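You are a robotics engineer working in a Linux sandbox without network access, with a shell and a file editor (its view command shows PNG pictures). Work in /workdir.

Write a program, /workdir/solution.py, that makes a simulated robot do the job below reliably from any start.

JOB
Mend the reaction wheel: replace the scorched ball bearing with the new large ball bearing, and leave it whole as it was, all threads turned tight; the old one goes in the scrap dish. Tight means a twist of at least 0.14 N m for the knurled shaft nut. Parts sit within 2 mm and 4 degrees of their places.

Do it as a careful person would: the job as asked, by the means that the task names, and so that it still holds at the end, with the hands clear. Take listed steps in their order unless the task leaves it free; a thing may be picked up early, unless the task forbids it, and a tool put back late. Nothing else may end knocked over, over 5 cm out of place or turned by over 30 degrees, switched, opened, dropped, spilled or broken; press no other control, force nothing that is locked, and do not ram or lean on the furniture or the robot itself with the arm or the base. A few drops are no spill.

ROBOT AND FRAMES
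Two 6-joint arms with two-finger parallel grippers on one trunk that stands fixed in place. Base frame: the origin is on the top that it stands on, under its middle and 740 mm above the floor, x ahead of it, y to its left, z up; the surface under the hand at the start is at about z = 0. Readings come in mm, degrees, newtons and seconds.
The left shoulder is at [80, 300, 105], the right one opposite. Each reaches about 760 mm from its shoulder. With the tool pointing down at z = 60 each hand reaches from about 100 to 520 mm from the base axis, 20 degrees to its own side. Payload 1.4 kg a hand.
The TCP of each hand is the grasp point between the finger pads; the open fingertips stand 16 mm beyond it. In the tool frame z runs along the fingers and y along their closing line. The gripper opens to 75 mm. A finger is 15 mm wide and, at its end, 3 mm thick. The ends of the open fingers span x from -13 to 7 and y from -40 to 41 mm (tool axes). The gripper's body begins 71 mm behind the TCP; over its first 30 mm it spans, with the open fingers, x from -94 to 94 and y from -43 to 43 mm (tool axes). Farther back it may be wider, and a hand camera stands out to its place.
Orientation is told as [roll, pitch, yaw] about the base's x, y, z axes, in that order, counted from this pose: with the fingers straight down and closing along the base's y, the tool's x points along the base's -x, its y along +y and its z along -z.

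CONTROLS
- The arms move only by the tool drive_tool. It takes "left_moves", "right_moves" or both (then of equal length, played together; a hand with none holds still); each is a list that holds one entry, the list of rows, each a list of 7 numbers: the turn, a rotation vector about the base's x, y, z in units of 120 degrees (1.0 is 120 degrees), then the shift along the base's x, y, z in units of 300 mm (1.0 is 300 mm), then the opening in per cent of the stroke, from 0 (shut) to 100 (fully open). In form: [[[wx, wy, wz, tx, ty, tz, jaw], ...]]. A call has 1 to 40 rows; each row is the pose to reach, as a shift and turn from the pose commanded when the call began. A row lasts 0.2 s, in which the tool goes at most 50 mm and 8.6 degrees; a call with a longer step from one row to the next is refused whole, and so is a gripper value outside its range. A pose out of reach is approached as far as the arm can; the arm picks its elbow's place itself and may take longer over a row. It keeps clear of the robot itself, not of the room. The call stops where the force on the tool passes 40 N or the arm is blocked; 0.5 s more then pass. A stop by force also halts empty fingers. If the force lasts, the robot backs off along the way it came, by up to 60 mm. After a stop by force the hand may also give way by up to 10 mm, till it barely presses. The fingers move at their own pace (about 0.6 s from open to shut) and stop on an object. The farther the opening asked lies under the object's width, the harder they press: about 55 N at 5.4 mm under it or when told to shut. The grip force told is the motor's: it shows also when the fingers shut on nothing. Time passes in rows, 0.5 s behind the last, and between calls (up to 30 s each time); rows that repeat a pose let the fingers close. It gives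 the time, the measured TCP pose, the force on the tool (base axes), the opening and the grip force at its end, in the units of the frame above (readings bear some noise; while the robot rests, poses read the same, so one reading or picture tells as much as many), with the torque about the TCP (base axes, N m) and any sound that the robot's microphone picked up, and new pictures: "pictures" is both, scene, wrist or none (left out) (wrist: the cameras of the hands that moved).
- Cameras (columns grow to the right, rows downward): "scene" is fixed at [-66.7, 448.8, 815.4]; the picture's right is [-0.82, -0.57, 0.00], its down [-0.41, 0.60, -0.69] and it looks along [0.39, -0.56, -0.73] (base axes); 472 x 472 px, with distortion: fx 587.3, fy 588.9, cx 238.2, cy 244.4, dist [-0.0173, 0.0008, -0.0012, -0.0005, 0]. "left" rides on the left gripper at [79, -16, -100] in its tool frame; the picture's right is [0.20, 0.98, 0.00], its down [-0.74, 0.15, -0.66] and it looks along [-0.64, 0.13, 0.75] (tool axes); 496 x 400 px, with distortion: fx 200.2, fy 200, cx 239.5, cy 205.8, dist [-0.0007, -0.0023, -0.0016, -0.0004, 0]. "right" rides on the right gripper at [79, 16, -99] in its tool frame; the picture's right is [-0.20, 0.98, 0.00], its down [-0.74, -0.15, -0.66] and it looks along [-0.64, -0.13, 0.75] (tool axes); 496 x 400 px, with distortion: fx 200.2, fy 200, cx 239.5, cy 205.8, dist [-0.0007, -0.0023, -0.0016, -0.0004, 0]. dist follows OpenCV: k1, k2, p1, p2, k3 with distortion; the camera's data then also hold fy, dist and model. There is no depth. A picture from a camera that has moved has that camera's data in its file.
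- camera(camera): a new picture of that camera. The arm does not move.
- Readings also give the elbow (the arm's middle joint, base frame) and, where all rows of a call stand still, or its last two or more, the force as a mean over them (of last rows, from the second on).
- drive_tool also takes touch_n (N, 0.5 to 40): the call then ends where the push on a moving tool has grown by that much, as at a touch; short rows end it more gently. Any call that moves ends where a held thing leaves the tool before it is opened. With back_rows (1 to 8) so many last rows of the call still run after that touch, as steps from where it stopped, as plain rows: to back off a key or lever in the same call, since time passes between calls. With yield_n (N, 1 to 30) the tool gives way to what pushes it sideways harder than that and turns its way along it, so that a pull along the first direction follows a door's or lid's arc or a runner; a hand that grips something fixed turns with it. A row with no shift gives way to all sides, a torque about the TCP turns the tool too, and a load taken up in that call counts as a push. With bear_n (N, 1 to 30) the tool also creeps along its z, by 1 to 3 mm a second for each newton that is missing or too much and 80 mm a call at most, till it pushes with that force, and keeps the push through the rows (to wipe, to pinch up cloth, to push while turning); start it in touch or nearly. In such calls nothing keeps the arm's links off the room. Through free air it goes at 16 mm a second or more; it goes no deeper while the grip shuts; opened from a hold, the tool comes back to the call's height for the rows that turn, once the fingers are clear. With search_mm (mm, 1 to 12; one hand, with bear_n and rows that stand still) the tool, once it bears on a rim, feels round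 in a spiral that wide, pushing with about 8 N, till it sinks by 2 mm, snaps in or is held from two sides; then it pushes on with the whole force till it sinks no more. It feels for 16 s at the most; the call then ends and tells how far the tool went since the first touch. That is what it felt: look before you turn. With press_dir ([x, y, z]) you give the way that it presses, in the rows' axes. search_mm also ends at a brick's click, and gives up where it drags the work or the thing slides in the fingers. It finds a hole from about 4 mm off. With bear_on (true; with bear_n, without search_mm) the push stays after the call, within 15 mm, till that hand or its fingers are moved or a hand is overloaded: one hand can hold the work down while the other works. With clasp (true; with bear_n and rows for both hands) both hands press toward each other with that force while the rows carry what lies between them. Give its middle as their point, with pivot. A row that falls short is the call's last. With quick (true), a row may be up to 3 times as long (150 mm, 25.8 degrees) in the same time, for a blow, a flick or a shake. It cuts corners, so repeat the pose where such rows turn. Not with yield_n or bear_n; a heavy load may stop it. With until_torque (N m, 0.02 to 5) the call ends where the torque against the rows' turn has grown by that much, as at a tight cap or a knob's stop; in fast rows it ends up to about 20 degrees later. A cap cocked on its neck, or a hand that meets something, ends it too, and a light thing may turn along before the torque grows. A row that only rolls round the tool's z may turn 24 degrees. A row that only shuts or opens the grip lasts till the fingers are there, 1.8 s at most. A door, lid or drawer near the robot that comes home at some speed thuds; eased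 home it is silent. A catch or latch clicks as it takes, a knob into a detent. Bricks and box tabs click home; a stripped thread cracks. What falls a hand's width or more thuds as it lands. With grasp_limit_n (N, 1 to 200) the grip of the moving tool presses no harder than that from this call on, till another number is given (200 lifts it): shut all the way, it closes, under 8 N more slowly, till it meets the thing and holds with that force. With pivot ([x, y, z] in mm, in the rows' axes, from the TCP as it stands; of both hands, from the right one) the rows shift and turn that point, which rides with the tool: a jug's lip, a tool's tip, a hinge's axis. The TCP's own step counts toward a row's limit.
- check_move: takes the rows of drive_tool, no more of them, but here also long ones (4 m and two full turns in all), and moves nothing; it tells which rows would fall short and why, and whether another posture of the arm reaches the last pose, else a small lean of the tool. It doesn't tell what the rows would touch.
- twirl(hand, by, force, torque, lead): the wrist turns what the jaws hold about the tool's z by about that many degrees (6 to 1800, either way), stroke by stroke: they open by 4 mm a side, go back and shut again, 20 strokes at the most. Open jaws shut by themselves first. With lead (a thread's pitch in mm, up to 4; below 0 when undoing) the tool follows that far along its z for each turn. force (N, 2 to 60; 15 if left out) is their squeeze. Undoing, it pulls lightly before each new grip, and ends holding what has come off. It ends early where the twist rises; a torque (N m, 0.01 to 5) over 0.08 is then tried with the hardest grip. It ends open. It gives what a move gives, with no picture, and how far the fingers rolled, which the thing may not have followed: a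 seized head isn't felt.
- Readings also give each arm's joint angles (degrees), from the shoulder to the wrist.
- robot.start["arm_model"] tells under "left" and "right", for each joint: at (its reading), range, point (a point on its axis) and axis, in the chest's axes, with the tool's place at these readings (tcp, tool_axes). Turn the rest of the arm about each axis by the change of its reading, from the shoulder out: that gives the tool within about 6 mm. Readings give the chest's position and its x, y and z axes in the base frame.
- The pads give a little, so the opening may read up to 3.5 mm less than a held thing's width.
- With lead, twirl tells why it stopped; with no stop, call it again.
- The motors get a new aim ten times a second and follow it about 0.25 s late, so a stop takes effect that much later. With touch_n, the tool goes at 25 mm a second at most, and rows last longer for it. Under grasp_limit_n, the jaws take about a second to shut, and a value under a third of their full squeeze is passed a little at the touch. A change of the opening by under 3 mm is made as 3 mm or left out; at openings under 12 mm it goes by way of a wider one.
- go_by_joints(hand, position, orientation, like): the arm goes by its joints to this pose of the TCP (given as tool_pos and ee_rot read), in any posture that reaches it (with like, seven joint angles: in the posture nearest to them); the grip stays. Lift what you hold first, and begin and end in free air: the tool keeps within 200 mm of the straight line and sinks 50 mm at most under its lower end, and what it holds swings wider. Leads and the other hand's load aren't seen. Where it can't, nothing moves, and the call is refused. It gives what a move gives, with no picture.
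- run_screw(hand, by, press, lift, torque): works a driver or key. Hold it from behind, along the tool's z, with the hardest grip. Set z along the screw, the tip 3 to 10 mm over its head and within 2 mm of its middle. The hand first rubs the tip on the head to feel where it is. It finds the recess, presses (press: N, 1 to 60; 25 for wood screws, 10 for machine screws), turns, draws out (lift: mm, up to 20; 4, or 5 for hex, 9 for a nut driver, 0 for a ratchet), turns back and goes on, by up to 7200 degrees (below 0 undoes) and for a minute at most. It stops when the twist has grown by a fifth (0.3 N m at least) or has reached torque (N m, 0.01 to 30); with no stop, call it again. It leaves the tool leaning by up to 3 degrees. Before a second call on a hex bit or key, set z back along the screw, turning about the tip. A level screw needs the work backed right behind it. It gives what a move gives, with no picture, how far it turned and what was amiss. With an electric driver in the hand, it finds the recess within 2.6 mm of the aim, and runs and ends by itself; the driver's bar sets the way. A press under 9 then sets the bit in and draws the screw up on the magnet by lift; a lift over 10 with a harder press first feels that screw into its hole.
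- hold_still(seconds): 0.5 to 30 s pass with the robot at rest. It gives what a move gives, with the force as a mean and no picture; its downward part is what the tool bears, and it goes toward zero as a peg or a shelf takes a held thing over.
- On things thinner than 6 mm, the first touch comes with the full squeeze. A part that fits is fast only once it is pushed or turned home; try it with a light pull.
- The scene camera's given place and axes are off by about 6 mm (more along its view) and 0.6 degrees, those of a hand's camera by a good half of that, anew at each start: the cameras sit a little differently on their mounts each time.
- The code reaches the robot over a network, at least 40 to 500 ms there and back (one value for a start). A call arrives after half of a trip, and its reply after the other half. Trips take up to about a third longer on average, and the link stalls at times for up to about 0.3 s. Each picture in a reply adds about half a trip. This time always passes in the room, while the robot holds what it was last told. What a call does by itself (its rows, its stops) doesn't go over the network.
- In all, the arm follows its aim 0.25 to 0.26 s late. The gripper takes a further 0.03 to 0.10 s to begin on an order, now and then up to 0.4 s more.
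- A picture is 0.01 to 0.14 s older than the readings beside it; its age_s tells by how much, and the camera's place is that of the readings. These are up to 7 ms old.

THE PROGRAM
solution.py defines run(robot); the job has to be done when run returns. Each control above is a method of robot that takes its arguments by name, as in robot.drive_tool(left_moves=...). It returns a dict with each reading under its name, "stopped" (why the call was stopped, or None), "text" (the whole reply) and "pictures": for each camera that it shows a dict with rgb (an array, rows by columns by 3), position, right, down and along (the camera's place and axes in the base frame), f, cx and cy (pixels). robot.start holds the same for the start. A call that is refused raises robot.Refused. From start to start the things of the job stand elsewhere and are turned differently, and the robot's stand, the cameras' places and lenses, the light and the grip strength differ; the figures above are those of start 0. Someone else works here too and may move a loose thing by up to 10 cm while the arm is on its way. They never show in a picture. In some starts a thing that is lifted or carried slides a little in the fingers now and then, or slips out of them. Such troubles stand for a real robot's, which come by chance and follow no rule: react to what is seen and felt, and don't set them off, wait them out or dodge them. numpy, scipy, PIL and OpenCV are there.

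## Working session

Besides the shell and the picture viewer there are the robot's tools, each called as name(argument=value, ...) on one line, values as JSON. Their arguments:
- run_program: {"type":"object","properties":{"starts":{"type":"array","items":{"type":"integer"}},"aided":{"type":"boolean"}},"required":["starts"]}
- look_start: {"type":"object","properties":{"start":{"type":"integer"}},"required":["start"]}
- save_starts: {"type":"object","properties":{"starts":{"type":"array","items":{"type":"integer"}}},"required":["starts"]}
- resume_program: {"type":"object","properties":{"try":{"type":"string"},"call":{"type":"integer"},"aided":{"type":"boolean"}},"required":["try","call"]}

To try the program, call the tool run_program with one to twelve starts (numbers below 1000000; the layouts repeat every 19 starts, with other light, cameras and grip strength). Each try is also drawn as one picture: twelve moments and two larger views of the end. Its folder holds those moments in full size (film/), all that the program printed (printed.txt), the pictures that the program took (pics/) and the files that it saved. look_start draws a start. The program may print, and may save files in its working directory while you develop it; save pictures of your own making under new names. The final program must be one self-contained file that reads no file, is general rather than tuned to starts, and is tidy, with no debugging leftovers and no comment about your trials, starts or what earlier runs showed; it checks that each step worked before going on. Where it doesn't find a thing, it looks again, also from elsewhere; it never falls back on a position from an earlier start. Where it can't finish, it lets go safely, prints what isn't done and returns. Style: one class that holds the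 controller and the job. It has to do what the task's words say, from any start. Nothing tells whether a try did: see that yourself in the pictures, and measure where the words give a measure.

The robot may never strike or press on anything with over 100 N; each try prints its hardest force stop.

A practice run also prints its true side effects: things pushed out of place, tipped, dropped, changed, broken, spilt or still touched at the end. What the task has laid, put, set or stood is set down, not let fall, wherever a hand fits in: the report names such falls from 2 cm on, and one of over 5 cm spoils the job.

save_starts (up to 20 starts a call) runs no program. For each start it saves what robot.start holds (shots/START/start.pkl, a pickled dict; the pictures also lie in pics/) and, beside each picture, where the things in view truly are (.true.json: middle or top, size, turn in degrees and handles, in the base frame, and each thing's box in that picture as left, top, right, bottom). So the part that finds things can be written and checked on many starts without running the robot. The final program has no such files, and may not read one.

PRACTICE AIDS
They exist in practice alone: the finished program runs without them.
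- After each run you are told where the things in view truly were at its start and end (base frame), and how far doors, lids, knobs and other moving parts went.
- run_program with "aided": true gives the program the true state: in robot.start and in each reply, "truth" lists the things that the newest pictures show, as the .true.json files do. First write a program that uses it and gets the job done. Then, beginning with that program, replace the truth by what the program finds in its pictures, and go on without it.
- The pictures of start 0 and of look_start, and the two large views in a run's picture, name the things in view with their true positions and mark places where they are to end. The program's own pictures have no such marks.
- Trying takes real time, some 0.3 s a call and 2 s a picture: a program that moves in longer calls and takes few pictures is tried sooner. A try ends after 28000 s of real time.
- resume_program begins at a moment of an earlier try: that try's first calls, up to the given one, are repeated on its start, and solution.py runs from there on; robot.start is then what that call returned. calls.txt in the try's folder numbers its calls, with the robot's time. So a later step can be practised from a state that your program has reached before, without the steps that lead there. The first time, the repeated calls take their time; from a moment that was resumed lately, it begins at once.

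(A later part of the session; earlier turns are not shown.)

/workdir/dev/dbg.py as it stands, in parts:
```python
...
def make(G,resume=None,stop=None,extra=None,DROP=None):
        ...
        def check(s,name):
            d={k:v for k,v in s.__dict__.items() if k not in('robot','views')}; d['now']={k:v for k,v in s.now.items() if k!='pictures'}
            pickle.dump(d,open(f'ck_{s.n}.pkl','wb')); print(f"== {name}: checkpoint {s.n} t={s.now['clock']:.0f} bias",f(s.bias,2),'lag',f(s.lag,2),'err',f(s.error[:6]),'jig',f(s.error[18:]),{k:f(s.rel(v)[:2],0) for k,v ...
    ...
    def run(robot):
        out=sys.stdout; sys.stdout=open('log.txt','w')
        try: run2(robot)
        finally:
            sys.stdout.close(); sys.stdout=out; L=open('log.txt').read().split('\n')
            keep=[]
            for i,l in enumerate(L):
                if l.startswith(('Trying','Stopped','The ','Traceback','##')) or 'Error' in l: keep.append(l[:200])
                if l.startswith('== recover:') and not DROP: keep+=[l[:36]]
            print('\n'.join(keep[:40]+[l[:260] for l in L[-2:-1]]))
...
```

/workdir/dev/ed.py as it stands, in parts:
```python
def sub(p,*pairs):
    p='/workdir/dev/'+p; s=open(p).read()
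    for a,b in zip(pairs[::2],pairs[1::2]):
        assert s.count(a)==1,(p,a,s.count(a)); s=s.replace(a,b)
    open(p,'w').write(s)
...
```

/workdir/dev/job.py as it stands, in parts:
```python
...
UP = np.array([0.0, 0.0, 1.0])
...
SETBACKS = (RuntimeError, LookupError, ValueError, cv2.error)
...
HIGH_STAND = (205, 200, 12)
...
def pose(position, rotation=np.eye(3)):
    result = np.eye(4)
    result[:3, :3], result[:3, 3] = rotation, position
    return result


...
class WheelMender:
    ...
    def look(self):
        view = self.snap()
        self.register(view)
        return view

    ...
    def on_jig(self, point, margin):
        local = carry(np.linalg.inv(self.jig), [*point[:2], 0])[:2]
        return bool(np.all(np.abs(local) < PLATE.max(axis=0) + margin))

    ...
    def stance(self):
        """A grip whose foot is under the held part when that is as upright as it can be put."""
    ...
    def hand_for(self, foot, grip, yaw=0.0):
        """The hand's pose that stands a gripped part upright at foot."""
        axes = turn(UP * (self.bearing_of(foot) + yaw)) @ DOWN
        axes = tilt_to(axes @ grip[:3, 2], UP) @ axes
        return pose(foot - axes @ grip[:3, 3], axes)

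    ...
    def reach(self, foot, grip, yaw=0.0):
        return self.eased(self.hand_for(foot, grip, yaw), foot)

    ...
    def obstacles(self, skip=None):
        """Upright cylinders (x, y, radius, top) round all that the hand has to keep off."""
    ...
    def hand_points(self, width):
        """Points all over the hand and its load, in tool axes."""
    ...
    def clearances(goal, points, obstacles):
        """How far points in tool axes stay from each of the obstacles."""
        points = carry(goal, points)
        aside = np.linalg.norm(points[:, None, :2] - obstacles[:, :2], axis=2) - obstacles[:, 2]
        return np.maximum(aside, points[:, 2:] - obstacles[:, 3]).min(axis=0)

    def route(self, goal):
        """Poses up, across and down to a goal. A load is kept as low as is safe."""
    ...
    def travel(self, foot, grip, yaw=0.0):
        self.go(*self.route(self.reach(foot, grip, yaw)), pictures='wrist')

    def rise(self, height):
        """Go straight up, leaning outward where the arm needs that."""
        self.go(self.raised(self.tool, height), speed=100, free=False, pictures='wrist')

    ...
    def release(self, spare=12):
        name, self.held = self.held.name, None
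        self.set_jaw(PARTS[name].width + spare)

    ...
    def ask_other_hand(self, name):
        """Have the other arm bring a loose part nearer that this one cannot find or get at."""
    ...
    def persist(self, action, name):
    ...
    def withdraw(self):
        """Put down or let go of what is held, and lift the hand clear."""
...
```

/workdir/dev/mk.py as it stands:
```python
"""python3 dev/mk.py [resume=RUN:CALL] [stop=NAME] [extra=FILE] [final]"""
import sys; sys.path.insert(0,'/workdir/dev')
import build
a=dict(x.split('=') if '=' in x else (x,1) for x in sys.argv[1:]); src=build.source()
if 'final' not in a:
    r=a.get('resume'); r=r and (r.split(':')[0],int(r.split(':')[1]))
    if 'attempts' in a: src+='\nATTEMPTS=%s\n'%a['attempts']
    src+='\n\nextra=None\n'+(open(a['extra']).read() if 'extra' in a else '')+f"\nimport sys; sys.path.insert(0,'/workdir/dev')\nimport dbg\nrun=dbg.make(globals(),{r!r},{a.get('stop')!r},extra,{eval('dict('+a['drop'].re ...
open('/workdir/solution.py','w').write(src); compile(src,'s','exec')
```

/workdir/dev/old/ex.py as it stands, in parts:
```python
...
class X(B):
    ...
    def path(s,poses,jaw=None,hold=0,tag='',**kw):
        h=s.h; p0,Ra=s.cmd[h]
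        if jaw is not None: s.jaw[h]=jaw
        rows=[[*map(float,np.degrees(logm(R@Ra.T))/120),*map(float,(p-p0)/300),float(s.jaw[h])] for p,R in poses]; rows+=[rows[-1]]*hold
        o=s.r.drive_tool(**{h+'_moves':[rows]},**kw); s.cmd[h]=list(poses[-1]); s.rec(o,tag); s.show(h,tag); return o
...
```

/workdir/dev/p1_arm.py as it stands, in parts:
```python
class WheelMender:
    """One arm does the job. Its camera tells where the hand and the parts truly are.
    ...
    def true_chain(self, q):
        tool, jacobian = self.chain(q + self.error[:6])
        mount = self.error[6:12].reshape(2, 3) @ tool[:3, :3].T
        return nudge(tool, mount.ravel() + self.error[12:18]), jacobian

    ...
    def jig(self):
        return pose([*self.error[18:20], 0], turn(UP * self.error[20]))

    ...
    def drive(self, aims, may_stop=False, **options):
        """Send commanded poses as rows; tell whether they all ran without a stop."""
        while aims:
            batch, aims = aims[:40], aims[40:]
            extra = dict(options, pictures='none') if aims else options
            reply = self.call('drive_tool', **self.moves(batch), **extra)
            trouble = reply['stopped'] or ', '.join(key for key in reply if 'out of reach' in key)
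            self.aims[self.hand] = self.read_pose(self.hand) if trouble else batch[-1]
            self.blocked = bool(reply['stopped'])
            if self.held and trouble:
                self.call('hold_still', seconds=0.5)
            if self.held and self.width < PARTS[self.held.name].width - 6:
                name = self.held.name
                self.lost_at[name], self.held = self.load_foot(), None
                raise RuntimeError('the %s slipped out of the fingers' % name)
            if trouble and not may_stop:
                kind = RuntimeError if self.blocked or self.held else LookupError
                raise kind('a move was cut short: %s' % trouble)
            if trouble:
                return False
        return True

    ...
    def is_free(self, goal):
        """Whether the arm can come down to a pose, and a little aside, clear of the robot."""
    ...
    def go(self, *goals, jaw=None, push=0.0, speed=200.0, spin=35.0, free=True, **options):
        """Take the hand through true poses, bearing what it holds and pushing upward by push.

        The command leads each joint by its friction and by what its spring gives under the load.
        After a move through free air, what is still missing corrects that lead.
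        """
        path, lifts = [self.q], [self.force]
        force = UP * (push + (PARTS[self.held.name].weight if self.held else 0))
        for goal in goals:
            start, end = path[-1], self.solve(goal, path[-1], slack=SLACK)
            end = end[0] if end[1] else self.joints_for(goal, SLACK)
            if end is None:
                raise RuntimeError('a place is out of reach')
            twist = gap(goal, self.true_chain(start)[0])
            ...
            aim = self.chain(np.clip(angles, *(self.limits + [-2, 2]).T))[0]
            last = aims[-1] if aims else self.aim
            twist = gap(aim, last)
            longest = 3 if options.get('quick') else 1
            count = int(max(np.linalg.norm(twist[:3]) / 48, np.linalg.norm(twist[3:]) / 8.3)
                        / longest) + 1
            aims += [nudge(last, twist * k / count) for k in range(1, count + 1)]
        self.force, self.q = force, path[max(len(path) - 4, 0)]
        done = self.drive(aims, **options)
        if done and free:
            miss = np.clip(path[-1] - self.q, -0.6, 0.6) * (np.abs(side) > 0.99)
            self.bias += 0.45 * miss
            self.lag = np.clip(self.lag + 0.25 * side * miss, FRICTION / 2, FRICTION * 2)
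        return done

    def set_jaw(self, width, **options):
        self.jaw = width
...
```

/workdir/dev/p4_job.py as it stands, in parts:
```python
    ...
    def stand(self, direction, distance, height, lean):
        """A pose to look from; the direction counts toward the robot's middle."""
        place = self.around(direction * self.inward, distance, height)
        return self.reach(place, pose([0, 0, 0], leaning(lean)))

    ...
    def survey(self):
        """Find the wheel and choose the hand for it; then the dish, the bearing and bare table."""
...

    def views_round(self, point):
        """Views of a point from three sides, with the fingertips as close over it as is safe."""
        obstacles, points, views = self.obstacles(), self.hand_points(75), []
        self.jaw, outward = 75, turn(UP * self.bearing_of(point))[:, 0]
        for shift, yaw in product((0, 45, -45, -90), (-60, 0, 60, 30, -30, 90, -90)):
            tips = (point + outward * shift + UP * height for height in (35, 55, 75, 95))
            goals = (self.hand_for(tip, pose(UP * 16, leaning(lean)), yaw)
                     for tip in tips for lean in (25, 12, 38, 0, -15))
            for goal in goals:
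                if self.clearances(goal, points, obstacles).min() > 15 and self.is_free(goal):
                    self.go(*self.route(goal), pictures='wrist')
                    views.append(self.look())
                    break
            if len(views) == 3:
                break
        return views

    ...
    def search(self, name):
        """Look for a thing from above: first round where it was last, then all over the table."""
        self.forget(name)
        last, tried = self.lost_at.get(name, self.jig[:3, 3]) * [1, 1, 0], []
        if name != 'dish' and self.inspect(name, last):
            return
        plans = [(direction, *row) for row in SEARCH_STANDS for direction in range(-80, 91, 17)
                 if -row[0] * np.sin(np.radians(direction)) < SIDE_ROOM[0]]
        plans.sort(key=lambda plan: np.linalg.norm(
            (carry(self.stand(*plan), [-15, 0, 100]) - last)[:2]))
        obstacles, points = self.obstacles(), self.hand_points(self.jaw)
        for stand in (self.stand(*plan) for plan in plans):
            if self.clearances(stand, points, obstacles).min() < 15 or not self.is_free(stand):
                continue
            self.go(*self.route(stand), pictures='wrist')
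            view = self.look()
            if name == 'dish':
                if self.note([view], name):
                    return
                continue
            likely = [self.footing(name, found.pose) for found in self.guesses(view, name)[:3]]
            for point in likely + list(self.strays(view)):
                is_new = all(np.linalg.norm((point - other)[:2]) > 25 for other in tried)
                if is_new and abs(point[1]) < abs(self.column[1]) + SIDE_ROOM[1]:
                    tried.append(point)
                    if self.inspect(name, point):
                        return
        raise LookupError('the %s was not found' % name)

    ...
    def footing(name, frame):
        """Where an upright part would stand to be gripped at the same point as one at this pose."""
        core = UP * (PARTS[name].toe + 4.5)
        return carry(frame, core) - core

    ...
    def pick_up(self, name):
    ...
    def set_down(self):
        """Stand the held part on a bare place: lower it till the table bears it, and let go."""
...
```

```bash
cd /workdir/dev; mkdir -p bak10; cp p[0-9]*.py bak10/; python3 - <<'EOF'
from ed import *
sub('p1_arm.py','''                kind = RuntimeError if self.blocked or self.held else LookupError
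''','''                kind = RuntimeError if self.blocked else LookupError
''',
'''        After a move through free air, what is still missing corrects that lead.
''','''        After a move through free air, what is still missing corrects that lead. Where the arm
        falls short, it goes back the way it came.
''',
'''        done = self.drive(aims, **options)
        if done and free:
''','''        try:
            done = self.drive(aims, **options)
        except LookupError:
            passed = np.abs(np.array(path) - self.q).max(axis=1).argmin()
            self.go(*[self.true_chain(q)[0] for q in path[:max(passed, 1):2][::-1]], may_stop=True)
            raise
        if done and free:
''')
sub('p4_job.py','''    def views_round(self, point):
''','''    def visit(self, goal):
        """The view from a pose, or None if the arm can't get there."""
        try:
            if not self.is_free(goal):
                return None
            self.go(*self.route(goal), pictures='wrist')
        except LookupError:
            return None
        return self.look()

    def views_round(self, point):
''',
'''            for goal in goals:
                if self.clearances(goal, points, obstacles).min() > 15 and self.is_free(goal):
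                    self.go(*self.route(goal), pictures='wrist')
                    views.append(self.look())
                    break
''','''            for goal in goals:
                view = self.clearances(goal, points, obstacles).min() > 15 and self.visit(goal)
                if view:
                    views.append(view)
                    break
''',
'''            if self.clearances(stand, points, obstacles).min() < 15 or not self.is_free(stand):
                continue
            self.go(*self.route(stand), pictures='wrist')
            view = self.look()
''','''            view = self.clearances(stand, points, obstacles).min() > 15 and self.visit(stand)
            if not view:
                continue
''')
EOF
cat > x_shove.py <<'EOF'
TARGET=[None]
_hold_for=WheelMender.hold_for; _set_down=WheelMender.set_down
def _hold2(s,name,frame):
    if TARGET[0] is None or (TARGET[1]=='back'): return _hold_for(s,name,frame)
    s.put_yaw,grip=_hold_for(s,name,pose(TARGET[0]))
    ob=s.obstacles(name); pts=s.hand_points(52); foot=s.footing(name,frame)
    for yaw in sorted(range(-105,106,15),key=lambda y:abs(y)/10-min(20,s.clearances(s.hand_for(foot,grip,y),pts,ob).min())):
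        if s.is_free(s.hand_for(foot,grip,yaw)): return yaw,grip
    raise LookupError('no pick')
def _down2(s):
    if TARGET[0] is None: return _set_down(s)
    name=s.held.name; p=TARGET[0]; st=s.stance() if TARGET[1]=='back' else s.held.pose
    yaw=_hold_for(s,name,pose(p))[0] if TARGET[1]=='back' else s.put_yaw
    s.travel(p+UP*16,st,yaw); s.look()
    s.go(s.reach(p,st,yaw),speed=30,free=False,push=-1.4)
    s.places[name]=pose(p); s.release(); s.rise(25); TARGET[2]=True
WheelMender.hold_for=_hold2; WheelMender.set_down=_down2
def extra(m):
    name='new bearing'; m.survey(); m.stage=0; m.check('surveyed')
    rng=np.random.default_rng(int(m.robot.start['pictures']['scene']['rgb'].sum()%9973) if 'scene' in m.robot.start['pictures'] else int(m.jig[0,3]*1000))
    home=m.places[name][:3,3]*[1,1,0]; done=0
    for k in range(8):
        for _ in range(2000):
            a=rng.uniform(0,6.283); p=home+rng.uniform(55,100)*np.array([np.cos(a),np.sin(a),0])
            if 72<np.linalg.norm(p)<135 and not m.on_jig(p,20) and np.linalg.norm(p[:2]-m.column)>100: break
        else: print('## no target'); return
        TARGET[:]=[p,'there',False]; n=m.n
        try:
            if p[1]>-50: m.pick_up(name); m.set_down()
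            else: m.ask_other_hand(name)
        except SETBACKS as e: print('## shove failed',p.round(),e)
        ok=TARGET[2]; TARGET[:]=[None,0,0]
        try: m.withdraw(); m.go(*m.route(m.stand(55,*HIGH_STAND)))
        except SETBACKS as e: print('## withdraw failed',e)
        if not ok: continue
        m.lost_at.pop(name,None); m.places[name]=pose(home); m.check('shoved'); n=m.n; t=m.now['clock']
        try: m.persist(m.take,name); print('## FETCHED from',p.round(),'calls %d-%d'%(n,m.n),'%.0f s'%(m.now['clock']-t))
        except SETBACKS as e: print('## FAILED from',p.round(),e,n,m.n); return
        TARGET[:]=[home,'back',False]
        try: m.set_down()
        except SETBACKS as e: print('## back failed',e); TARGET[0]=None; m.set_down(); home=m.places[name][:3,3]
        TARGET[:]=[None,0,0]; done+=1
        if done==3: return
extra.only=1
EOF
sed -i "s/if l.startswith(('Trying','Stopped','The ','Traceback','##'))/if (l.startswith(('Trying','Stopped','The ','Traceback','##')) and not (extra and l.startswith(('## hold','## inspect'))))/" dbg.py
cd ..; python3 dev/mk.py extra=dev/x_shove.py
```

```text
(no output)
```

run_program(starts=[1,4,5,6,11,12,13,14], aided=true)

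```text
start 1: the program ran to its end; ended at 873 s after 1095 calls; force stops 1, the hardest at 44 N; side effects: none; picture: runs/059_start1/film.png
truly, at the start (base frame, mm): large ball bearing middle [108.0, -43.0, 5.0], turned 98.0 degrees; wheel cover middle [170.0, 80.0, 61.0], turned -90.0 degrees; scrap dish inside top [220.0, -210.0, 4.0], turned -90.0 degrees; scrap dish middle [220.0, -210.0, 11.0], turned -90.0 degrees; leaflet middle [474.0, -15.0, 133.0], turned -78.0 degrees
truly, at the end (base frame, mm): large ball bearing middle [133.0, -52.0, 5.0], turned 43.0 degrees; wheel cover middle [170.0, 80.0, 61.0], turned -90.0 degrees; scrap dish inside top [220.0, -210.0, 4.0], turned -90.0 degrees; scrap dish middle [220.0, -210.0, 11.0], turned -90.0 degrees; metal wrist band middle [97.0, -720.0, 30.0], turned -90.0 degrees; leaflet middle [474.0, -15.0, 133.0], turned -78.0 degrees; wrist band tester test button middle [247.0, -835.0, 83.0], slid to -0.0 (shut 0.0, open 5.0)
truly, parts that move: wrist band tester test button slides from 0 (shut) to 5 (open) mm: -0 at the start, -0 to -0 on the way, -0 at the end
The other hand could not help, as a move was cut short: stopped in row 6 (right hand): the arm was blocked (hand on something outside); the commanded pose is now the measured one.
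## shove failed [  57. -103.    0.] a move was cut short: stopped in row 6 (right hand): the force on the tool passed its limit at 44 N (the readings are from after the stop); the commanded pose is no
The other hand could not help, as the new bearing is out of reach.
The other hand could not help, as a move was cut short: stopped in row 1 (right hand): the arm was blocked; the commanded pose is now the measured one.
The other hand could not help, as the new bearing is out of reach.
The other hand could not help, as no pick.
The other hand could not help, as the new bearing is out of reach.
The other hand could not help, as a move was cut short: stopped in row 7 (right hand): the arm was blocked (hand on something outside); the commanded pose is now the measured one.
## shove failed [ 66. -95.   0.] a move was cut short: stopped in row 7 (right hand): the arm was blocked (hand on something outside); the commanded pose is now the measured one
The other hand could not help, as a move was cut short: stopped in row 20 (right hand): the arm was blocked (hand on something outside); the commanded pose is now the measured one.
   TRUTH large bal [-37 -132] z0 tilt0 | wheel cov [0 0] z18 tilt0 | scrap dis [50 -290] z0 tilt0

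start 4: the program ran to its end; ended at 265 s after 322 calls; force stops 0; side effects: none; picture: runs/059_start4/film.png
truly, at the start (base frame, mm): large ball bearing middle [53.0, 124.0, 5.0], turned -17.0 degrees; wheel cover middle [270.0, 180.0, 61.0], turned -90.0 degrees; scrap dish inside top [320.0, -110.0, 4.0], turned -90.0 degrees; leaflet middle [539.0, 178.0, 133.0], turned -94.0 degrees; scrap dish middle [320.0, -110.0, 11.0], turned -90.0 degrees; metal wrist band middle [197.0, -620.0, 30.0], turned -90.0 degrees; wrist band tester test button middle [347.0, -735.0, 83.0], slid to -0.0 (shut 0.0, open 5.0)
truly, at the end (base frame, mm): large ball bearing middle [-21.0, 83.0, 5.0], turned -52.0 degrees; wheel cover middle [270.0, 180.0, 61.0], turned -90.0 degrees; scrap dish inside top [320.0, -110.0, 4.0], turned -90.0 degrees; scrap dish middle [320.0, -110.0, 11.0], turned -90.0 degrees; leaflet middle [539.0, 178.0, 133.0], turned -94.0 degrees
truly, parts that move: wrist band tester test button slides from 0 (shut) to 5 (open) mm: -0 at the start, -0 to -0 on the way, -0 at the end
## FETCHED from [101.  49.   0.] calls 23-33 15 s
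## withdraw failed a move was cut short: left hand out of reach, approached as far as the arm can
Trying again, as a move was cut short: left hand out of reach, approached as far as the arm can.
== recover: checkpoint 103 t=100 bia
The other hand could not help, as the new bearing is out of reach.
Trying again, as a move was cut short: right hand out of reach, approached as far as the arm can.
== recover: checkpoint 274 t=179 bia
The other hand could not help, as a move was cut short: right hand out of reach, approached as far as the arm can.
Trying again, as a move was cut short: right hand out of reach, approached as far as the arm can.
== recover: checkpoint 284 t=192 bia
The other hand could not help, as a move was cut short: right hand out of reach, approached as far as the arm can.
Trying again, as a move was cut short: right hand out of reach, approached as far as the arm can.
== recover: checkpoint 295 t=213 bia
The other hand could not help, as a move was cut short: right hand out of reach, approached as far as the arm can.
Trying again, as a move was cut short: right hand out of reach, approached as far as the arm can.
== recover: checkpoint 306 t=234 bia
The other hand could not help, as a move was cut short: right hand out of reach, approached as far as the arm can.
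Trying again, as a place is out of reach.
== recover: checkpoint 314 t=249 bia
The other hand could not help, as a move was cut short: right hand out of reach, approached as far as the arm can.
## FAILED from [-20.  86.   0.] a place is out of reach 59 322
   TRUTH large bal [-291 -97] z0 tilt0 | wheel cov [0 0] z18 tilt0 | scrap dis [50 -290] z0 tilt0

start 5: the program ran to its end; ended at 559 s after 252 calls; force stops 0; side effects: none; picture: runs/059_start5/film.png
truly, at the start (base frame, mm): large ball bearing middle [99.0, -89.0, 5.0], turned 141.0 degrees; wheel cover middle [270.0, 80.0, 61.0], turned -90.0 degrees; scrap dish inside top [320.0, -210.0, 4.0], turned -90.0 degrees; scrap dish middle [320.0, -210.0, 11.0], turned -90.0 degrees; leaflet middle [539.0, 74.0, 133.0], turned -80.0 degrees
truly, at the end (base frame, mm): large ball bearing middle [115.0, -85.0, 5.0], turned 103.0 degrees; wheel cover middle [270.0, 80.0, 61.0], turned -90.0 degrees; scrap dish inside top [320.0, -210.0, 4.0], turned -90.0 degrees; scrap dish middle [320.0, -210.0, 11.0], turned -90.0 degrees; metal wrist band middle [197.0, -720.0, 30.0], turned -90.0 degrees; metal wrist band middle [197.0, -862.0, 30.0], turned -60.0 degrees; leaflet middle [539.0, 74.0, 133.0], turned -80.0 degrees
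truly, parts that move: wrist band tester test button slides from 0 (shut) to 5 (open) mm: -0 at the start, -0 to -0 on the way, -0 at the end
The other hand could not help, as a move was cut short: right hand out of reach, approached as far as the arm can.
## shove failed [  30. -122.    0.] a move was cut short: right hand out of reach, approached as far as the arm can
The other hand could not help, as no pick.
The other hand could not help, as no pick.
## FETCHED from [ 70. -16.   0.] calls 143-154 21 s
## FETCHED from [ 69. -33.   0.] calls 183-194 22 s
## FETCHED from [ 30. -98.   0.] calls 238-247 17 s
   TRUTH large bal [-155 -165] z0 tilt180 | wheel cov [0 0] z18 tilt0 | scrap dis [50 -290] z0 tilt0

start 6: the program ran to its end; ended at 332 s after 180 calls; force stops 0; side effects: none; picture: runs/059_start6/film.png
truly, at the start (base frame, mm): large ball bearing middle [121.0, -24.0, 5.0], turned 176.0 degrees; wheel cover middle [270.0, 80.0, 61.0], turned -90.0 degrees; scrap dish inside top [320.0, -210.0, 4.0], turned -90.0 degrees; scrap dish middle [320.0, -210.0, 11.0], turned -90.0 degrees; leaflet middle [506.0, -50.0, 133.0], turned -92.0 degrees
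truly, at the end (base frame, mm): large ball bearing middle [123.0, -24.0, 5.0], turned 12.0 degrees; wheel cover middle [270.0, 80.0, 61.0], turned -90.0 degrees; scrap dish inside top [320.0, -210.0, 4.0], turned -90.0 degrees; scrap dish middle [320.0, -210.0, 11.0], turned -90.0 degrees; metal wrist band middle [197.0, -720.0, 30.0], turned -90.0 degrees; leaflet middle [506.0, -50.0, 133.0], turned -92.0 degrees; wrist band tester test button middle [347.0, -835.0, 83.0], slid to -0.0 (shut 0.0, open 5.0); metal wrist band middle [197.0, -862.0, 30.0], turned -60.0 degrees
truly, parts that move: wrist band tester test button slides from 0 (shut) to 5 (open) mm: -0 at the start, -0 to -0 on the way, -0 at the end
## FETCHED from [77. 48.  0.] calls 26-47 30 s
## FETCHED from [ 58. -56.   0.] calls 86-127 52 s
## FETCHED from [ 67. -88.   0.] calls 168-175 13 s
   TRUTH large bal [-147 -104] z0 tilt0 | wheel cov [0 0] z18 tilt0 | scrap dis [50 -290] z0 tilt0

start 11: the program ran to its end; ended at 67 s after 34 calls; force stops 0; side effects: rw large is still touched; picture: runs/059_start11/film.png
truly, at the start (base frame, mm): large ball bearing middle [73.0, 106.0, 5.0], turned 106.0 degrees; wheel cover middle [270.0, 180.0, 61.0], turned -90.0 degrees; scrap dish inside top [247.0, -61.0, 4.0], turned -8.0 degrees; leaflet middle [555.0, 79.0, 133.0], turned -95.0 degrees; scrap dish middle [247.0, -61.0, 11.0], turned -8.0 degrees
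truly, at the end (base frame, mm): large ball bearing middle [90.0, 92.0, 16.0], turned 104.0 degrees; wheel cover middle [270.0, 180.0, 61.0], turned -90.0 degrees; scrap dish inside top [247.0, -61.0, 4.0], turned -8.0 degrees; metal wrist band middle [197.0, -620.0, 30.0], turned -90.0 degrees; scrap dish middle [247.0, -61.0, 11.0], turned -8.0 degrees; wrist band tester test button middle [347.0, -735.0, 83.0], slid to -0.0 (shut 0.0, open 5.0); metal wrist band middle [197.0, -762.0, 30.0], turned -60.0 degrees
truly, parts that move: wrist band tester test button slides from 0 (shut) to 5 (open) mm: -0 at the start, -0 to -0 on the way, -0 at the end
## FETCHED from [101.  38.   0.] calls 21-32 17 s
## back failed the new bearing slipped out of the fingers
Traceback (most recent call last):
RuntimeError: the new bearing slipped out of the fingers
Traceback (most recent call last):
AttributeError: 'NoneType' object has no attribute 'name'
   TRUTH large bal [-180 -88] z-5 tilt56 | wheel cov [0 0] z18 tilt0 | scrap dis [-23 -241] z0 tilt0

start 12: the program ran to its end; ended at 473 s after 269 calls; force stops 0; side effects: none; picture: runs/059_start12/film.png
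truly, at the start (base frame, mm): large ball bearing middle [78.0, -52.0, 5.0], turned -161.0 degrees; wheel cover middle [220.0, 130.0, 61.0], turned -90.0 degrees; scrap dish inside top [270.0, -160.0, 4.0], turned -90.0 degrees; scrap dish middle [270.0, -160.0, 11.0], turned -90.0 degrees; leaflet middle [489.0, 147.0, 133.0], turned -82.0 degrees
truly, at the end (base frame, mm): large ball bearing middle [87.0, -50.0, 5.0], turned -54.0 degrees; wheel cover middle [220.0, 130.0, 61.0], turned -90.0 degrees; scrap dish inside top [270.0, -160.0, 4.0], turned -90.0 degrees; scrap dish middle [270.0, -160.0, 11.0], turned -90.0 degrees; metal wrist band middle [147.0, -670.0, 30.0], turned -90.0 degrees; metal wrist band middle [147.0, -812.0, 30.0], turned -60.0 degrees; leaflet middle [489.0, 147.0, 133.0], turned -82.0 degrees
truly, parts that move: wrist band tester test button slides from 0 (shut) to 5 (open) mm: -0 at the start, -0 to -0 on the way, -0 at the end
## FETCHED from [ 37. -99.   0.] calls 52-78 50 s
Trying again, as a move was cut short: left hand out of reach, approached as far as the arm can.
== recover: checkpoint 132 t=215 bia
## FETCHED from [73. 27.  0.] calls 103-198 122 s
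## FETCHED from [  55. -123.    0.] calls 236-264 53 s
   TRUTH large bal [-133 -180] z0 tilt0 | wheel cov [0 0] z18 tilt0 | scrap dis [50 -290] z0 tilt0

start 13: the program ran to its end; ended at 1046 s after 490 calls; force stops 0; side effects: none; picture: runs/059_start13/film.png
truly, at the start (base frame, mm): large ball bearing middle [89.0, -87.0, 5.0], turned -97.0 degrees; wheel cover middle [270.0, 80.0, 61.0], turned -90.0 degrees; scrap dish inside top [320.0, -210.0, 4.0], turned -90.0 degrees; scrap dish middle [320.0, -210.0, 11.0], turned -90.0 degrees; leaflet middle [476.0, 170.0, 133.0], turned -92.0 degrees
truly, at the end (base frame, mm): large ball bearing middle [97.0, -90.0, 5.0], turned 154.0 degrees; wheel cover middle [270.0, 80.0, 61.0], turned -90.0 degrees; scrap dish inside top [320.0, -210.0, 4.0], turned -90.0 degrees; scrap dish middle [320.0, -210.0, 11.0], turned -90.0 degrees; metal wrist band middle [197.0, -720.0, 30.0], turned -90.0 degrees; wrist band tester test button middle [347.0, -835.0, 83.0], slid to -0.0 (shut 0.0, open 5.0); metal wrist band middle [197.0, -862.0, 30.0], turned -60.0 degrees
truly, parts that move: wrist band tester test button slides from 0 (shut) to 5 (open) mm: -0 at the start, -0 to -0 on the way, -0 at the end; soldering station power switch turns from 0 (shut) to 38 (open) degrees: -0 at the start, -0 to -0 on the way, -0 at the end
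The other hand could not help, as a move was cut short: right hand out of reach, approached as far as the arm can.
## shove failed [  13. -119.    0.] a move was cut short: right hand out of reach, approached as far as the arm can
## FETCHED from [  7. -97.   0.] calls 87-96 16 s
The other hand could not help, as a move was cut short: right hand out of reach, approached as far as the arm can.
## shove failed [ 22. -83.   0.] a move was cut short: right hand out of reach, approached as far as the arm can
The other hand could not help, as the new bearing was not found.
The other hand could not help, as the new bearing was not found.
The other hand could not help, as the new bearing was not found.
## shove failed [ 67. -32.   0.] a move was cut short: left hand out of reach, approached as far as the arm can
## FETCHED from [118.  -8.   0.] calls 477-485 14 s
   TRUTH large bal [-173 -170] z0 tilt0 | wheel cov [0 0] z18 tilt0 | scrap dis [50 -290] z0 tilt0

start 14: the program ran to its end; ended at 655 s after 427 calls; force stops 0; side effects: none; picture: runs/059_start14/film.png
truly, at the start (base frame, mm): large ball bearing middle [86.0, 70.0, 5.0], turned 171.0 degrees; wheel cover middle [220.0, 130.0, 61.0], turned -90.0 degrees; scrap dish inside top [257.0, -41.0, 4.0], turned -104.0 degrees; leaflet middle [438.0, 131.0, 133.0], turned -93.0 degrees; scrap dish middle [257.0, -41.0, 11.0], turned -104.0 degrees
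truly, at the end (base frame, mm): large ball bearing middle [90.0, 73.0, 5.0], turned -7.0 degrees; wheel cover middle [220.0, 130.0, 61.0], turned -90.0 degrees; scrap dish inside top [257.0, -41.0, 4.0], turned -104.0 degrees; scrap dish middle [257.0, -41.0, 11.0], turned -104.0 degrees; metal wrist band middle [147.0, -670.0, 30.0], turned -90.0 degrees; leaflet middle [441.0, 130.0, 133.0], turned -94.0 degrees; wrist band tester test button middle [297.0, -785.0, 83.0], slid to -0.0 (shut 0.0, open 5.0); metal wrist band middle [147.0, -812.0, 30.0], turned -60.0 degrees
truly, parts that move: wrist band tester test button slides from 0 (shut) to 5 (open) mm: -0 at the start, -0 to -0 on the way, -0 at the end
## shove failed [ 85. -12.   0.] a place is out of reach
## shove failed [13. 98.  0.] a move was cut short: left hand out of reach, approached as far as the arm can
## shove failed [67. 28.  0.] a move was cut short: left hand out of reach, approached as far as the arm can
## shove failed [118. -24.   0.] the new bearing could not be gripped
## shove failed [125.  10.   0.] the new bearing could not be gripped
## shove failed [ 31. 119.   0.] the new bearing was not found
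## shove failed [41. 79.  0.] a move was cut short: stopped in row 22 (left hand): the arm was blocked (forearm on the robot's body); the commanded pose is now the measured one
## FETCHED from [113. -17.   0.] calls 413-422 15 s
   TRUTH large bal [-130 -57] z0 tilt0 | wheel cov [0 0] z18 tilt0 | scrap dis [37 -171] z0 tilt0
```

```bash
cd /workdir; python3 - <<'EOF'
import glob,re,numpy as np
n=0
for f in sorted(glob.glob('runs/*/log.txt')):
    L=open(f).read()
    if int(f[5:8]) in (59,) or '## moving' in L or '== find the things' not in L: continue
    T=[l for l in L.split('\n') if l.startswith('   TRUTH')]
    if len(T)<5: continue
    n+=1
    jig=re.findall(r'jig \[([-\d.]+) ([-\d.]+)',L)[1]; jig=np.array(jig,float)
    for name in ('large bal','scrap dis','wheel cov','flywheel','knurled s'):
        P=[(np.array([float(a),float(b)]),float(z)) for l in T for a,b,z in re.findall(name+r' \[([-\d]+) ([-\d]+)\] z([-\d]+)',l)]
        key={'large bal':'new bearing','wheel cov':'cover','knurled s':'nut'}.get(name,name)
        if f'the {key} slipped' in L or f'drop {key}' in L: continue
        for (a,za),(b,zb) in zip(P,P[1:]):
            if za==0 and zb==0 and np.linalg.norm(a-b)>20: print(f[5:-8],name,(a+jig).round(),'->',(b+jig).round(),'%.0f'%np.linalg.norm(a-b))
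    for m in re.finditer(r'## inspect (new bearing|cover|nut|flywheel) (\d+)-\d+ at \[([-\d]+) ([-\d]+)\] est .* true \[([-\d]+) ([-\d]+)',L):
        k=m.group(1)
        if f'the {k} slipped' in L or f'drop {k}' in L or int(m.group(2))<30: continue
        a=np.array(m.group(3,4),float); b=np.array(m.group(5,6),float)
        if np.linalg.norm(a-b)>20: print('   insp',f[5:-8],k,(a+jig).round(),'->',(b+jig).round(),'%.0f'%np.linalg.norm(a-b))
print(n,'runs')
EOF
```

```text
022_start14 knurled s [133.  -8.] -> [137. -28.] 20
022_start14 knurled s [137. -28.] -> [256. 260.] 312
025_start4 knurled s [158. 104.] -> [272.  64.] 121
026_start12 wheel cov [278. 301.] -> [190. 317.] 89
031_start24 wheel cov [310. 250.] -> [351. 224.] 49
050_start119 scrap dis [ 327. -198.] -> [276. -73.] 135
053_start131 wheel cov [310. 250.] -> [234. 273.] 79
104 runs
```

```bash
cd /workdir; grep -v "reg \|fit \|dish \|TRUTH" runs/059_start4/log.txt | sed -n '22,75p' | cut -c1-230; echo ......; grep -v "reg \|fit \|dish \|TRUTH" runs/059_start1/log.txt | sed -n '8,40p' | cut -c1-230
```

```text
 22 t41 go [-171.8 -132.9 165.0] miss [-2.3 3.4 3.1 0.5 0.1 0.2] F [0.7 1.5 -0.7] Tz 0.00 w 74.5 
 23 t43 go [-95.5 -49.3 200.0] miss [-1.2 3.2 1.1 0.6 0.2 0.1] F [0.5 -1.3 0.4] Tz 0.02 w 74.5 
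== shoved: checkpoint 23 t=43 bias [0.11 0.29 -0.18 -0.57 0.13 -0.23] lag [0.61 0.71 0.55 0.60 0.39 0.45] err [0.1 0.6 -0.8 0.2 0.1 -1.7] jig [273.0 182.0 0.3] {'dish': '[51 -288]', 'new bearing': '[-217 -56]'}
   hold new bearing yaw 45 lean -0
 25 t47 go [-218.1 -55.4 50.0] miss [-0.4 2.4 1.6 0.4 0.2 0.1] F [0.3 -1.2 1.8] Tz 0.01 w 51.7 
   hold new bearing yaw 15 lean -0
 27 t52 go [-171.6 -133.9 51.3] miss [-1.4 3.2 1.3 0.3 0.1 -0.0] F [0.4 -0.6 1.6] Tz 0.03 w 51.7 
 28 t53 go [-172.6 -128.5 20.9] miss [1.1 -1.0 -1.3 -0.1 0.0 0.2] F [1.1 0.5 3.3] Tz -0.01 w 51.3 
 29 t54 go [-173.6 -128.1 20.2] miss [0.0 -1.0 -1.7 -0.3 -0.0 0.3] F [-0.1 1.3 2.0] Tz 0.00 w 51.3 
 30 t55 go [-173.4 -128.3 20.1] miss [0.6 -1.4 -1.6 -0.4 -0.1 0.3] F [0.9 -1.5 6.2] Tz -0.01 w 51.3 
 31 t56 go [-173.7 -128.1 20.1] miss [0.2 -1.3 -1.5 -0.4 -0.1 0.0] F [0.0 -0.4 4.4] Tz -0.02 w 51.7 
 32 jaw 0 -> 30.6 54.5 moved [-0.5 -1.6 -0.4 -0.3 0.2 0.1]
 33 t58 go [-174.5 -128.4 39.2] miss [-1.0 1.7 2.1 0.5 0.0 -0.2] F [-0.7 -0.1 -1.5] Tz -0.02 w 30.6 
## FETCHED from [101.  49.   0.] calls 23-33 15 s
 35 t62 go [-217.5 -55.2 34.4] miss [1.5 2.5 3.2 0.4 0.1 0.3] F [-0.4 -0.7 0.8] Tz -0.04 w 30.6 
 36 t64 go [-217.4 -55.6 18.4] miss [-0.8 3.7 -2.7 0.8 -0.0 -0.2] F [-0.3 -1.1 5.5] Tz 0.04 w 30.6 {'push': -1.4}
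 37 jaw 44 -> 43.5 0.1 moved [0.2 0.5 0.4 0.1 0.2 0.2]
 38 t66 go [-216.4 -58.8 46.5] miss [-0.8 1.3 1.6 0.6 0.1 0.0] F [-0.5 0.5 -0.3] Tz 0.00 w 43.5 
## hold new bearing yaw 75 lean 30
 44 t72 go [-221.9 -54.8 51.4] miss [1.2 1.8 0.6 0.7 -0.3 -0.0] F [-0.1 0.2 1.3] Tz 0.04 w 51.7 
 45 t73 go [-218.1 -56.2 20.1] miss [-0.9 -0.1 -0.9 -0.0 0.0 -0.5] F [-1.5 1.1 8.2] Tz -0.07 w 51.3 
 46 t74 go [-217.4 -56.1 18.0] miss [-0.5 -0.7 -2.4 0.0 0.3 0.3] F [-1.3 1.0 7.1] Tz -0.06 w 51.3 
 47 t75 go [-217.2 -55.9 17.9] miss [-0.7 -0.7 -2.2 0.0 0.2 0.4] F [-0.1 4.6 9.8] Tz -0.12 w 51.3 
 48 t76 go [-217.6 -55.7 17.8] miss [-1.1 -0.9 -2.1 -0.3 0.3 0.1] F [-1.1 3.0 12.6] Tz -0.04 w 51.3 
 49 t77 go [-217.1 -55.2 17.4] miss [-0.7 -0.8 -2.1 -0.3 0.3 0.1] F [-3.8 3.5 14.0] Tz -0.12 w 51.3 
 50 jaw 0 -> 30.6 53.3 moved [-0.5 -2.0 -0.1 -0.5 0.4 0.3]
 51 t80 go [-216.7 -56.6 37.3] miss [0.5 3.5 2.9 1.4 -0.4 -0.2] F [0.4 0.7 -2.0] Tz -0.02 w 30.6 
 52 t84 go [-293.5 -89.0 36.6] miss [1.3 -1.1 6.5 -0.6 -0.4 0.2] F [-1.5 0.1 0.0] Tz 0.00 w 30.6 
 53 t86 go [-293.5 -89.0 20.6] miss [2.8 5.2 -3.4 1.1 -1.0 -0.1] F [0.3 1.8 6.1] Tz -0.05 w 30.6 {'push': -1.4}
 54 jaw 44 -> 43.5 0.1 moved [-0.2 -0.4 0.5 -0.1 0.1 -0.0]
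 55 t88 go [-296.6 -94.5 49.5] miss [2.0 3.9 -0.0 1.1 -0.5 0.1] F [0.8 -0.2 -1.8] Tz -0.03 w 43.5 
 56 jaw 75 -> 74.5 0.1 moved [0.3 -0.4 0.8 -0.3 -0.0 0.0]
 57 t92 go [-298.3 -98.9 165.0] miss [2.1 4.3 3.6 0.5 -0.1 0.4] F [0.5 0.6 -1.3] Tz 0.02 w 74.5 
   !! 58 None ["left hand out of reach, approached as far as the arm can: row 1 (row 1: the arm would meet the robot's body; short by 7.0 mm and 1.0 degrees)"]
 59 t94 go [-300.3 -103.2 161.4] miss [-0.5 0.1 -0.1 -0.1 0.0 0.1] F [0.6 0.4 -0.8] Tz -0.02 w 74.5 
## withdraw failed a move was cut short: left hand out of reach, approached as far as the arm can
== shoved: checkpoint 59 t=94 bias [-0.12 0.34 0.37 -1.46 0.04 0.17] lag [0.39 0.74 0.72 0.45 0.49 0.54] err [0.2 0.5 -0.3 0.1 -0.1 -1.9] jig [271.9 180.4 -0.3] {'dish': '[55 -285]', 'new bearing': '[-216 -57]'}
## hold new bearing yaw -45 lean 20
   !! 102 None ["left hand out of reach, approached as far as the arm can: row 2 (row 2: the arm would meet the robot's body; short by 6.0 mm and 3.0 degrees)"]
 103 t100 go [-299.9 -103.3 161.5] miss [0.5 0.4 0.5 -0.1 -0.0 -0.2] F [0.2 -0.5 -0.2] Tz 0.03 w 51.7 
Trying again, as a move was cut short: left hand out of reach, approached as far as the arm can.
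== recover: checkpoint 103 t=100 bias [-0.12 0.25 0.39 -1.44 0.01 0.05] lag [0.39 0.79 0.72 0.46 0.50 0.61] err [0.2 0.5 -0.3 0.1 -0.1 -1.9] jig [271.9 180.4 -0.3] {'dish': '[55 -285]', 'new bearing': '[-216 -57]'}
 104 jaw 65.7 -> 65.6 0.1 moved [0.1 -0.0 -0.1 -0.0 -0.0 -0.1]
 105 t102 go [-300.3 -103.8 160.9] miss [-0.2 -0.0 -0.0 0.0 0.0 0.0] F [-0.6 -0.3 0.2] Tz 0.03 w 65.6 
== recovered: checkpoint 105 t=102 bias [-0.12 0.25 0.39 -1.44 0.01 0.05] lag [0.39 0.79 0.72 0.46 0.50 0.61] err [0.2 0.5 -0.3 0.1 -0.1 -1.9] jig [271.9 180.4 -0.3] {'dish': '[55 -285]', 'new bearing': '[-216 -57]'}
 106 t110 go [-61.1 288.2 185.0] miss [-3.1 -4.7 1.3 -0.6 0.1 -0.3] F [-0.6 -0.7 -1.3] Tz -0.02 w 65.6 
 107 t111 go [212.1 468.8 185.0] miss [-0.2 0.2 -0.9 -0.1 0.0 -0.3] F [0.7 1.8 1.1] Tz 0.07 w 65.6 
 108 t113 go [241.2 -396.1 200.0] miss [-0.3 0.9 -1.2 0.3 0.2 0.0] F [-0.4 -1.1 -2.1] Tz 0.01 w 75.1 {'jaw': 75}
 109 t115 go [265.2 -299.9 200.0] miss [-0.6 -0.7 1.0 -0.4 -0.4 0.0] F [-0.3 -0.2 0.0] Tz -0.01 w 75.1 {'jaw': 75}
 110 t117 go [237.7 -197.4 200.0] miss [-0.1 -0.6 -0.5 0.1 -0.2 -0.2] F [-0.8 -1.8 -0.3] Tz -0.03 w 75.1 {'jaw': 75}
 111 t119 go [177.8 -132.0 200.0] miss [1.0 0.7 1.9 0.2 -0.1 0.4] F [0.0 -1.2 -1.2] Tz 0.01 w 75.1 {'jaw': 75}
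 112 t120 go [95.8 -98.0 200.0] miss [0.5 -0.1 0.6 -0.1 -0.0 -0.4] F [0.6 -2.2 -2.4] Tz -0.03 w 75.1 {'jaw': 75}
 114 t134 go [-213.0 -64.1 59.5] miss [0.7 2.1 -2.0 -0.3 0.0 -0.1] F [-0.2 0.1 0.7] Tz -0.01 w 75.1 
 116 t138 go [-215.5 -66.6 59.5] miss [0.4 0.9 -2.7 0.2 0.0 0.4] F [0.7 0.8 0.8] Tz -0.05 w 75.1 
......
== surveyed: checkpoint 6 t=14 bias [-0.00 -0.12 -0.06 0.05 0.10 0.15] lag [0.42 0.59 0.63 0.30 0.37 0.57] err [0.2 0.4 0.2 3.0 1.4 3.1] jig [160.2 79.7 0.1] {'dish': '[50 -292]', 'new bearing': '[-62 -120]'}
 7 t27 go [52.3 389.0 185.0] miss [0.6 -0.6 -0.2 -0.1 -0.1 -0.3] F [-0.4 -1.3 -0.7] Tz -0.02 w 75.0 
 8 t28 go [211.7 468.8 185.0] miss [0.5 -0.2 0.2 0.1 -0.2 0.1] F [-1.1 -0.6 -1.3] Tz -0.07 w 75.0 
 9 t30 go [240.8 -396.1 200.0] miss [0.6 -0.1 -0.2 0.2 0.2 0.6] F [-1.1 -0.1 -1.3] Tz 0.01 w 75.0 {'jaw': 75}
 10 t32 go [264.8 -299.9 200.0] miss [-0.3 -0.2 1.0 -0.2 -0.3 0.2] F [-1.4 0.3 -1.6] Tz -0.01 w 75.0 {'jaw': 75}
 11 t34 go [237.3 -197.4 200.0] miss [0.2 0.7 0.8 0.3 -0.2 -0.4] F [-0.2 -0.9 -0.9] Tz 0.00 w 75.0 {'jaw': 75}
 12 t36 go [177.4 -132.0 200.0] miss [0.4 -0.7 -0.2 -0.2 0.1 0.4] F [0.4 -1.3 -1.1] Tz -0.05 w 75.0 {'jaw': 75}
 13 t38 go [95.4 -98.0 200.0] miss [-0.1 -2.7 -1.4 -0.5 -0.0 0.2] F [0.6 0.5 -0.4] Tz -0.03 w 75.0 {'jaw': 75}
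 15 t53 go [57.4 155.0 59.5] miss [0.6 2.9 0.9 0.5 -0.1 0.0] F [-0.1 0.5 0.9] Tz -0.05 w 75.0 
 17 t60 go [60.4 147.7 80.5] miss [0.1 0.7 -5.1 -0.0 -0.1 0.0] F [0.4 -0.8 7.3] Tz -0.05 w 74.8 
 19 t67 go [49.9 112.2 57.6] miss [3.2 5.7 2.0 1.0 -1.0 0.0] F [-1.0 -1.1 3.8] Tz -0.08 w 74.8 
## inspect new bearing 13-19 at [-68 -149] est [-82 -139 26] tilt 2 true [-62 -123 5] tilt 0
## hold new bearing yaw 75 lean 20
 43 t74 go [72.8 142.9 72.8] miss [0.1 -2.4 2.1 -0.3 0.1 -0.4] F [-0.1 0.7 0.8] Tz 0.00 w 52.0 
 44 t76 go [74.6 145.3 41.5] miss [-0.6 0.1 -1.0 -0.2 0.3 0.0] F [-0.9 -0.5 4.6] Tz 0.01 w 51.8 
 45 t76 go [74.5 144.2 40.6] miss [-0.5 0.7 -2.1 0.3 0.1 0.2] F [0.4 -0.5 6.1] Tz 0.03 w 51.6 
 46 t78 go [74.6 143.8 40.4] miss [-0.6 1.1 -2.2 0.3 0.1 0.2] F [0.9 -2.2 6.3] Tz -0.07 w 51.6 
 47 t78 go [74.8 143.8 40.2] miss [-0.3 1.0 -2.5 0.2 0.2 0.2] F [0.7 -0.9 8.6] Tz -0.09 w 51.6 
 48 t79 go [75.3 143.6 40.3] miss [-0.8 1.4 -2.2 0.3 0.1 0.1] F [1.4 -1.8 9.5] Tz -0.09 w 51.6 
 49 jaw 0 -> 30.6 56.2 moved [1.5 8.2 -0.4 1.8 -0.3 0.3]
 50 t82 go [73.3 136.7 60.1] miss [0.1 -1.5 3.0 -0.2 -0.1 -0.3] F [1.5 1.8 -0.6] Tz -0.04 w 30.6 
 51 t85 go [99.0 219.0 36.2] miss [1.1 -0.8 -5.7 -0.0 0.1 0.6] F [0.4 -2.4 15.6] Tz -0.05 w 30.6 
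   !! 52 stopped in row 6 (right hand): the arm was blocked (hand on something outside); the commanded pose is now the measured one ['stops so far: 1', 'stopped in row 6 (right hand): the arm was blocked (hand on something outside
   !! 53 None ['stops so far: 1']
The other hand could not help, as a move was cut short: stopped in row 6 (right hand): the arm was blocked (hand on something outside); the commanded pose is now the measured one.
   !! 54 None ['stops so far: 1']
 54 t90 go [100.3 221.1 103.2] miss [-0.2 -2.6 7.8 -0.3 0.0 0.0] F [1.3 1.2 -0.6] Tz 0.03 w 30.6 
   !! 55 None ['stops so far: 1']
 55 t92 go [99.0 219.0 36.2] miss [1.5 2.3 -4.1 0.5 -0.4 0.0] F [-1.1 -4.6 21.9] Tz -0.14 w 30.6 
   !! 56 stopped in row 6 (right hand): the force on the tool passed its limit at 44 N (the readings are from after the stop); the commanded pose is now the measured one ['stops so far: 2, the hardest at 44 N', 'stopped in row 6 (
   !! 57 None ['stops so far: 2, the hardest at 44 N']
## shove failed [  57. -103.    0.] a move was cut short: stopped in row 6 (right hand): the force on the tool passed its limit at 44 N (the readings are from after the stop); the commanded pose is now the measured one
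   !! 58 None ['stops so far: 2, the hardest at 44 N']
```

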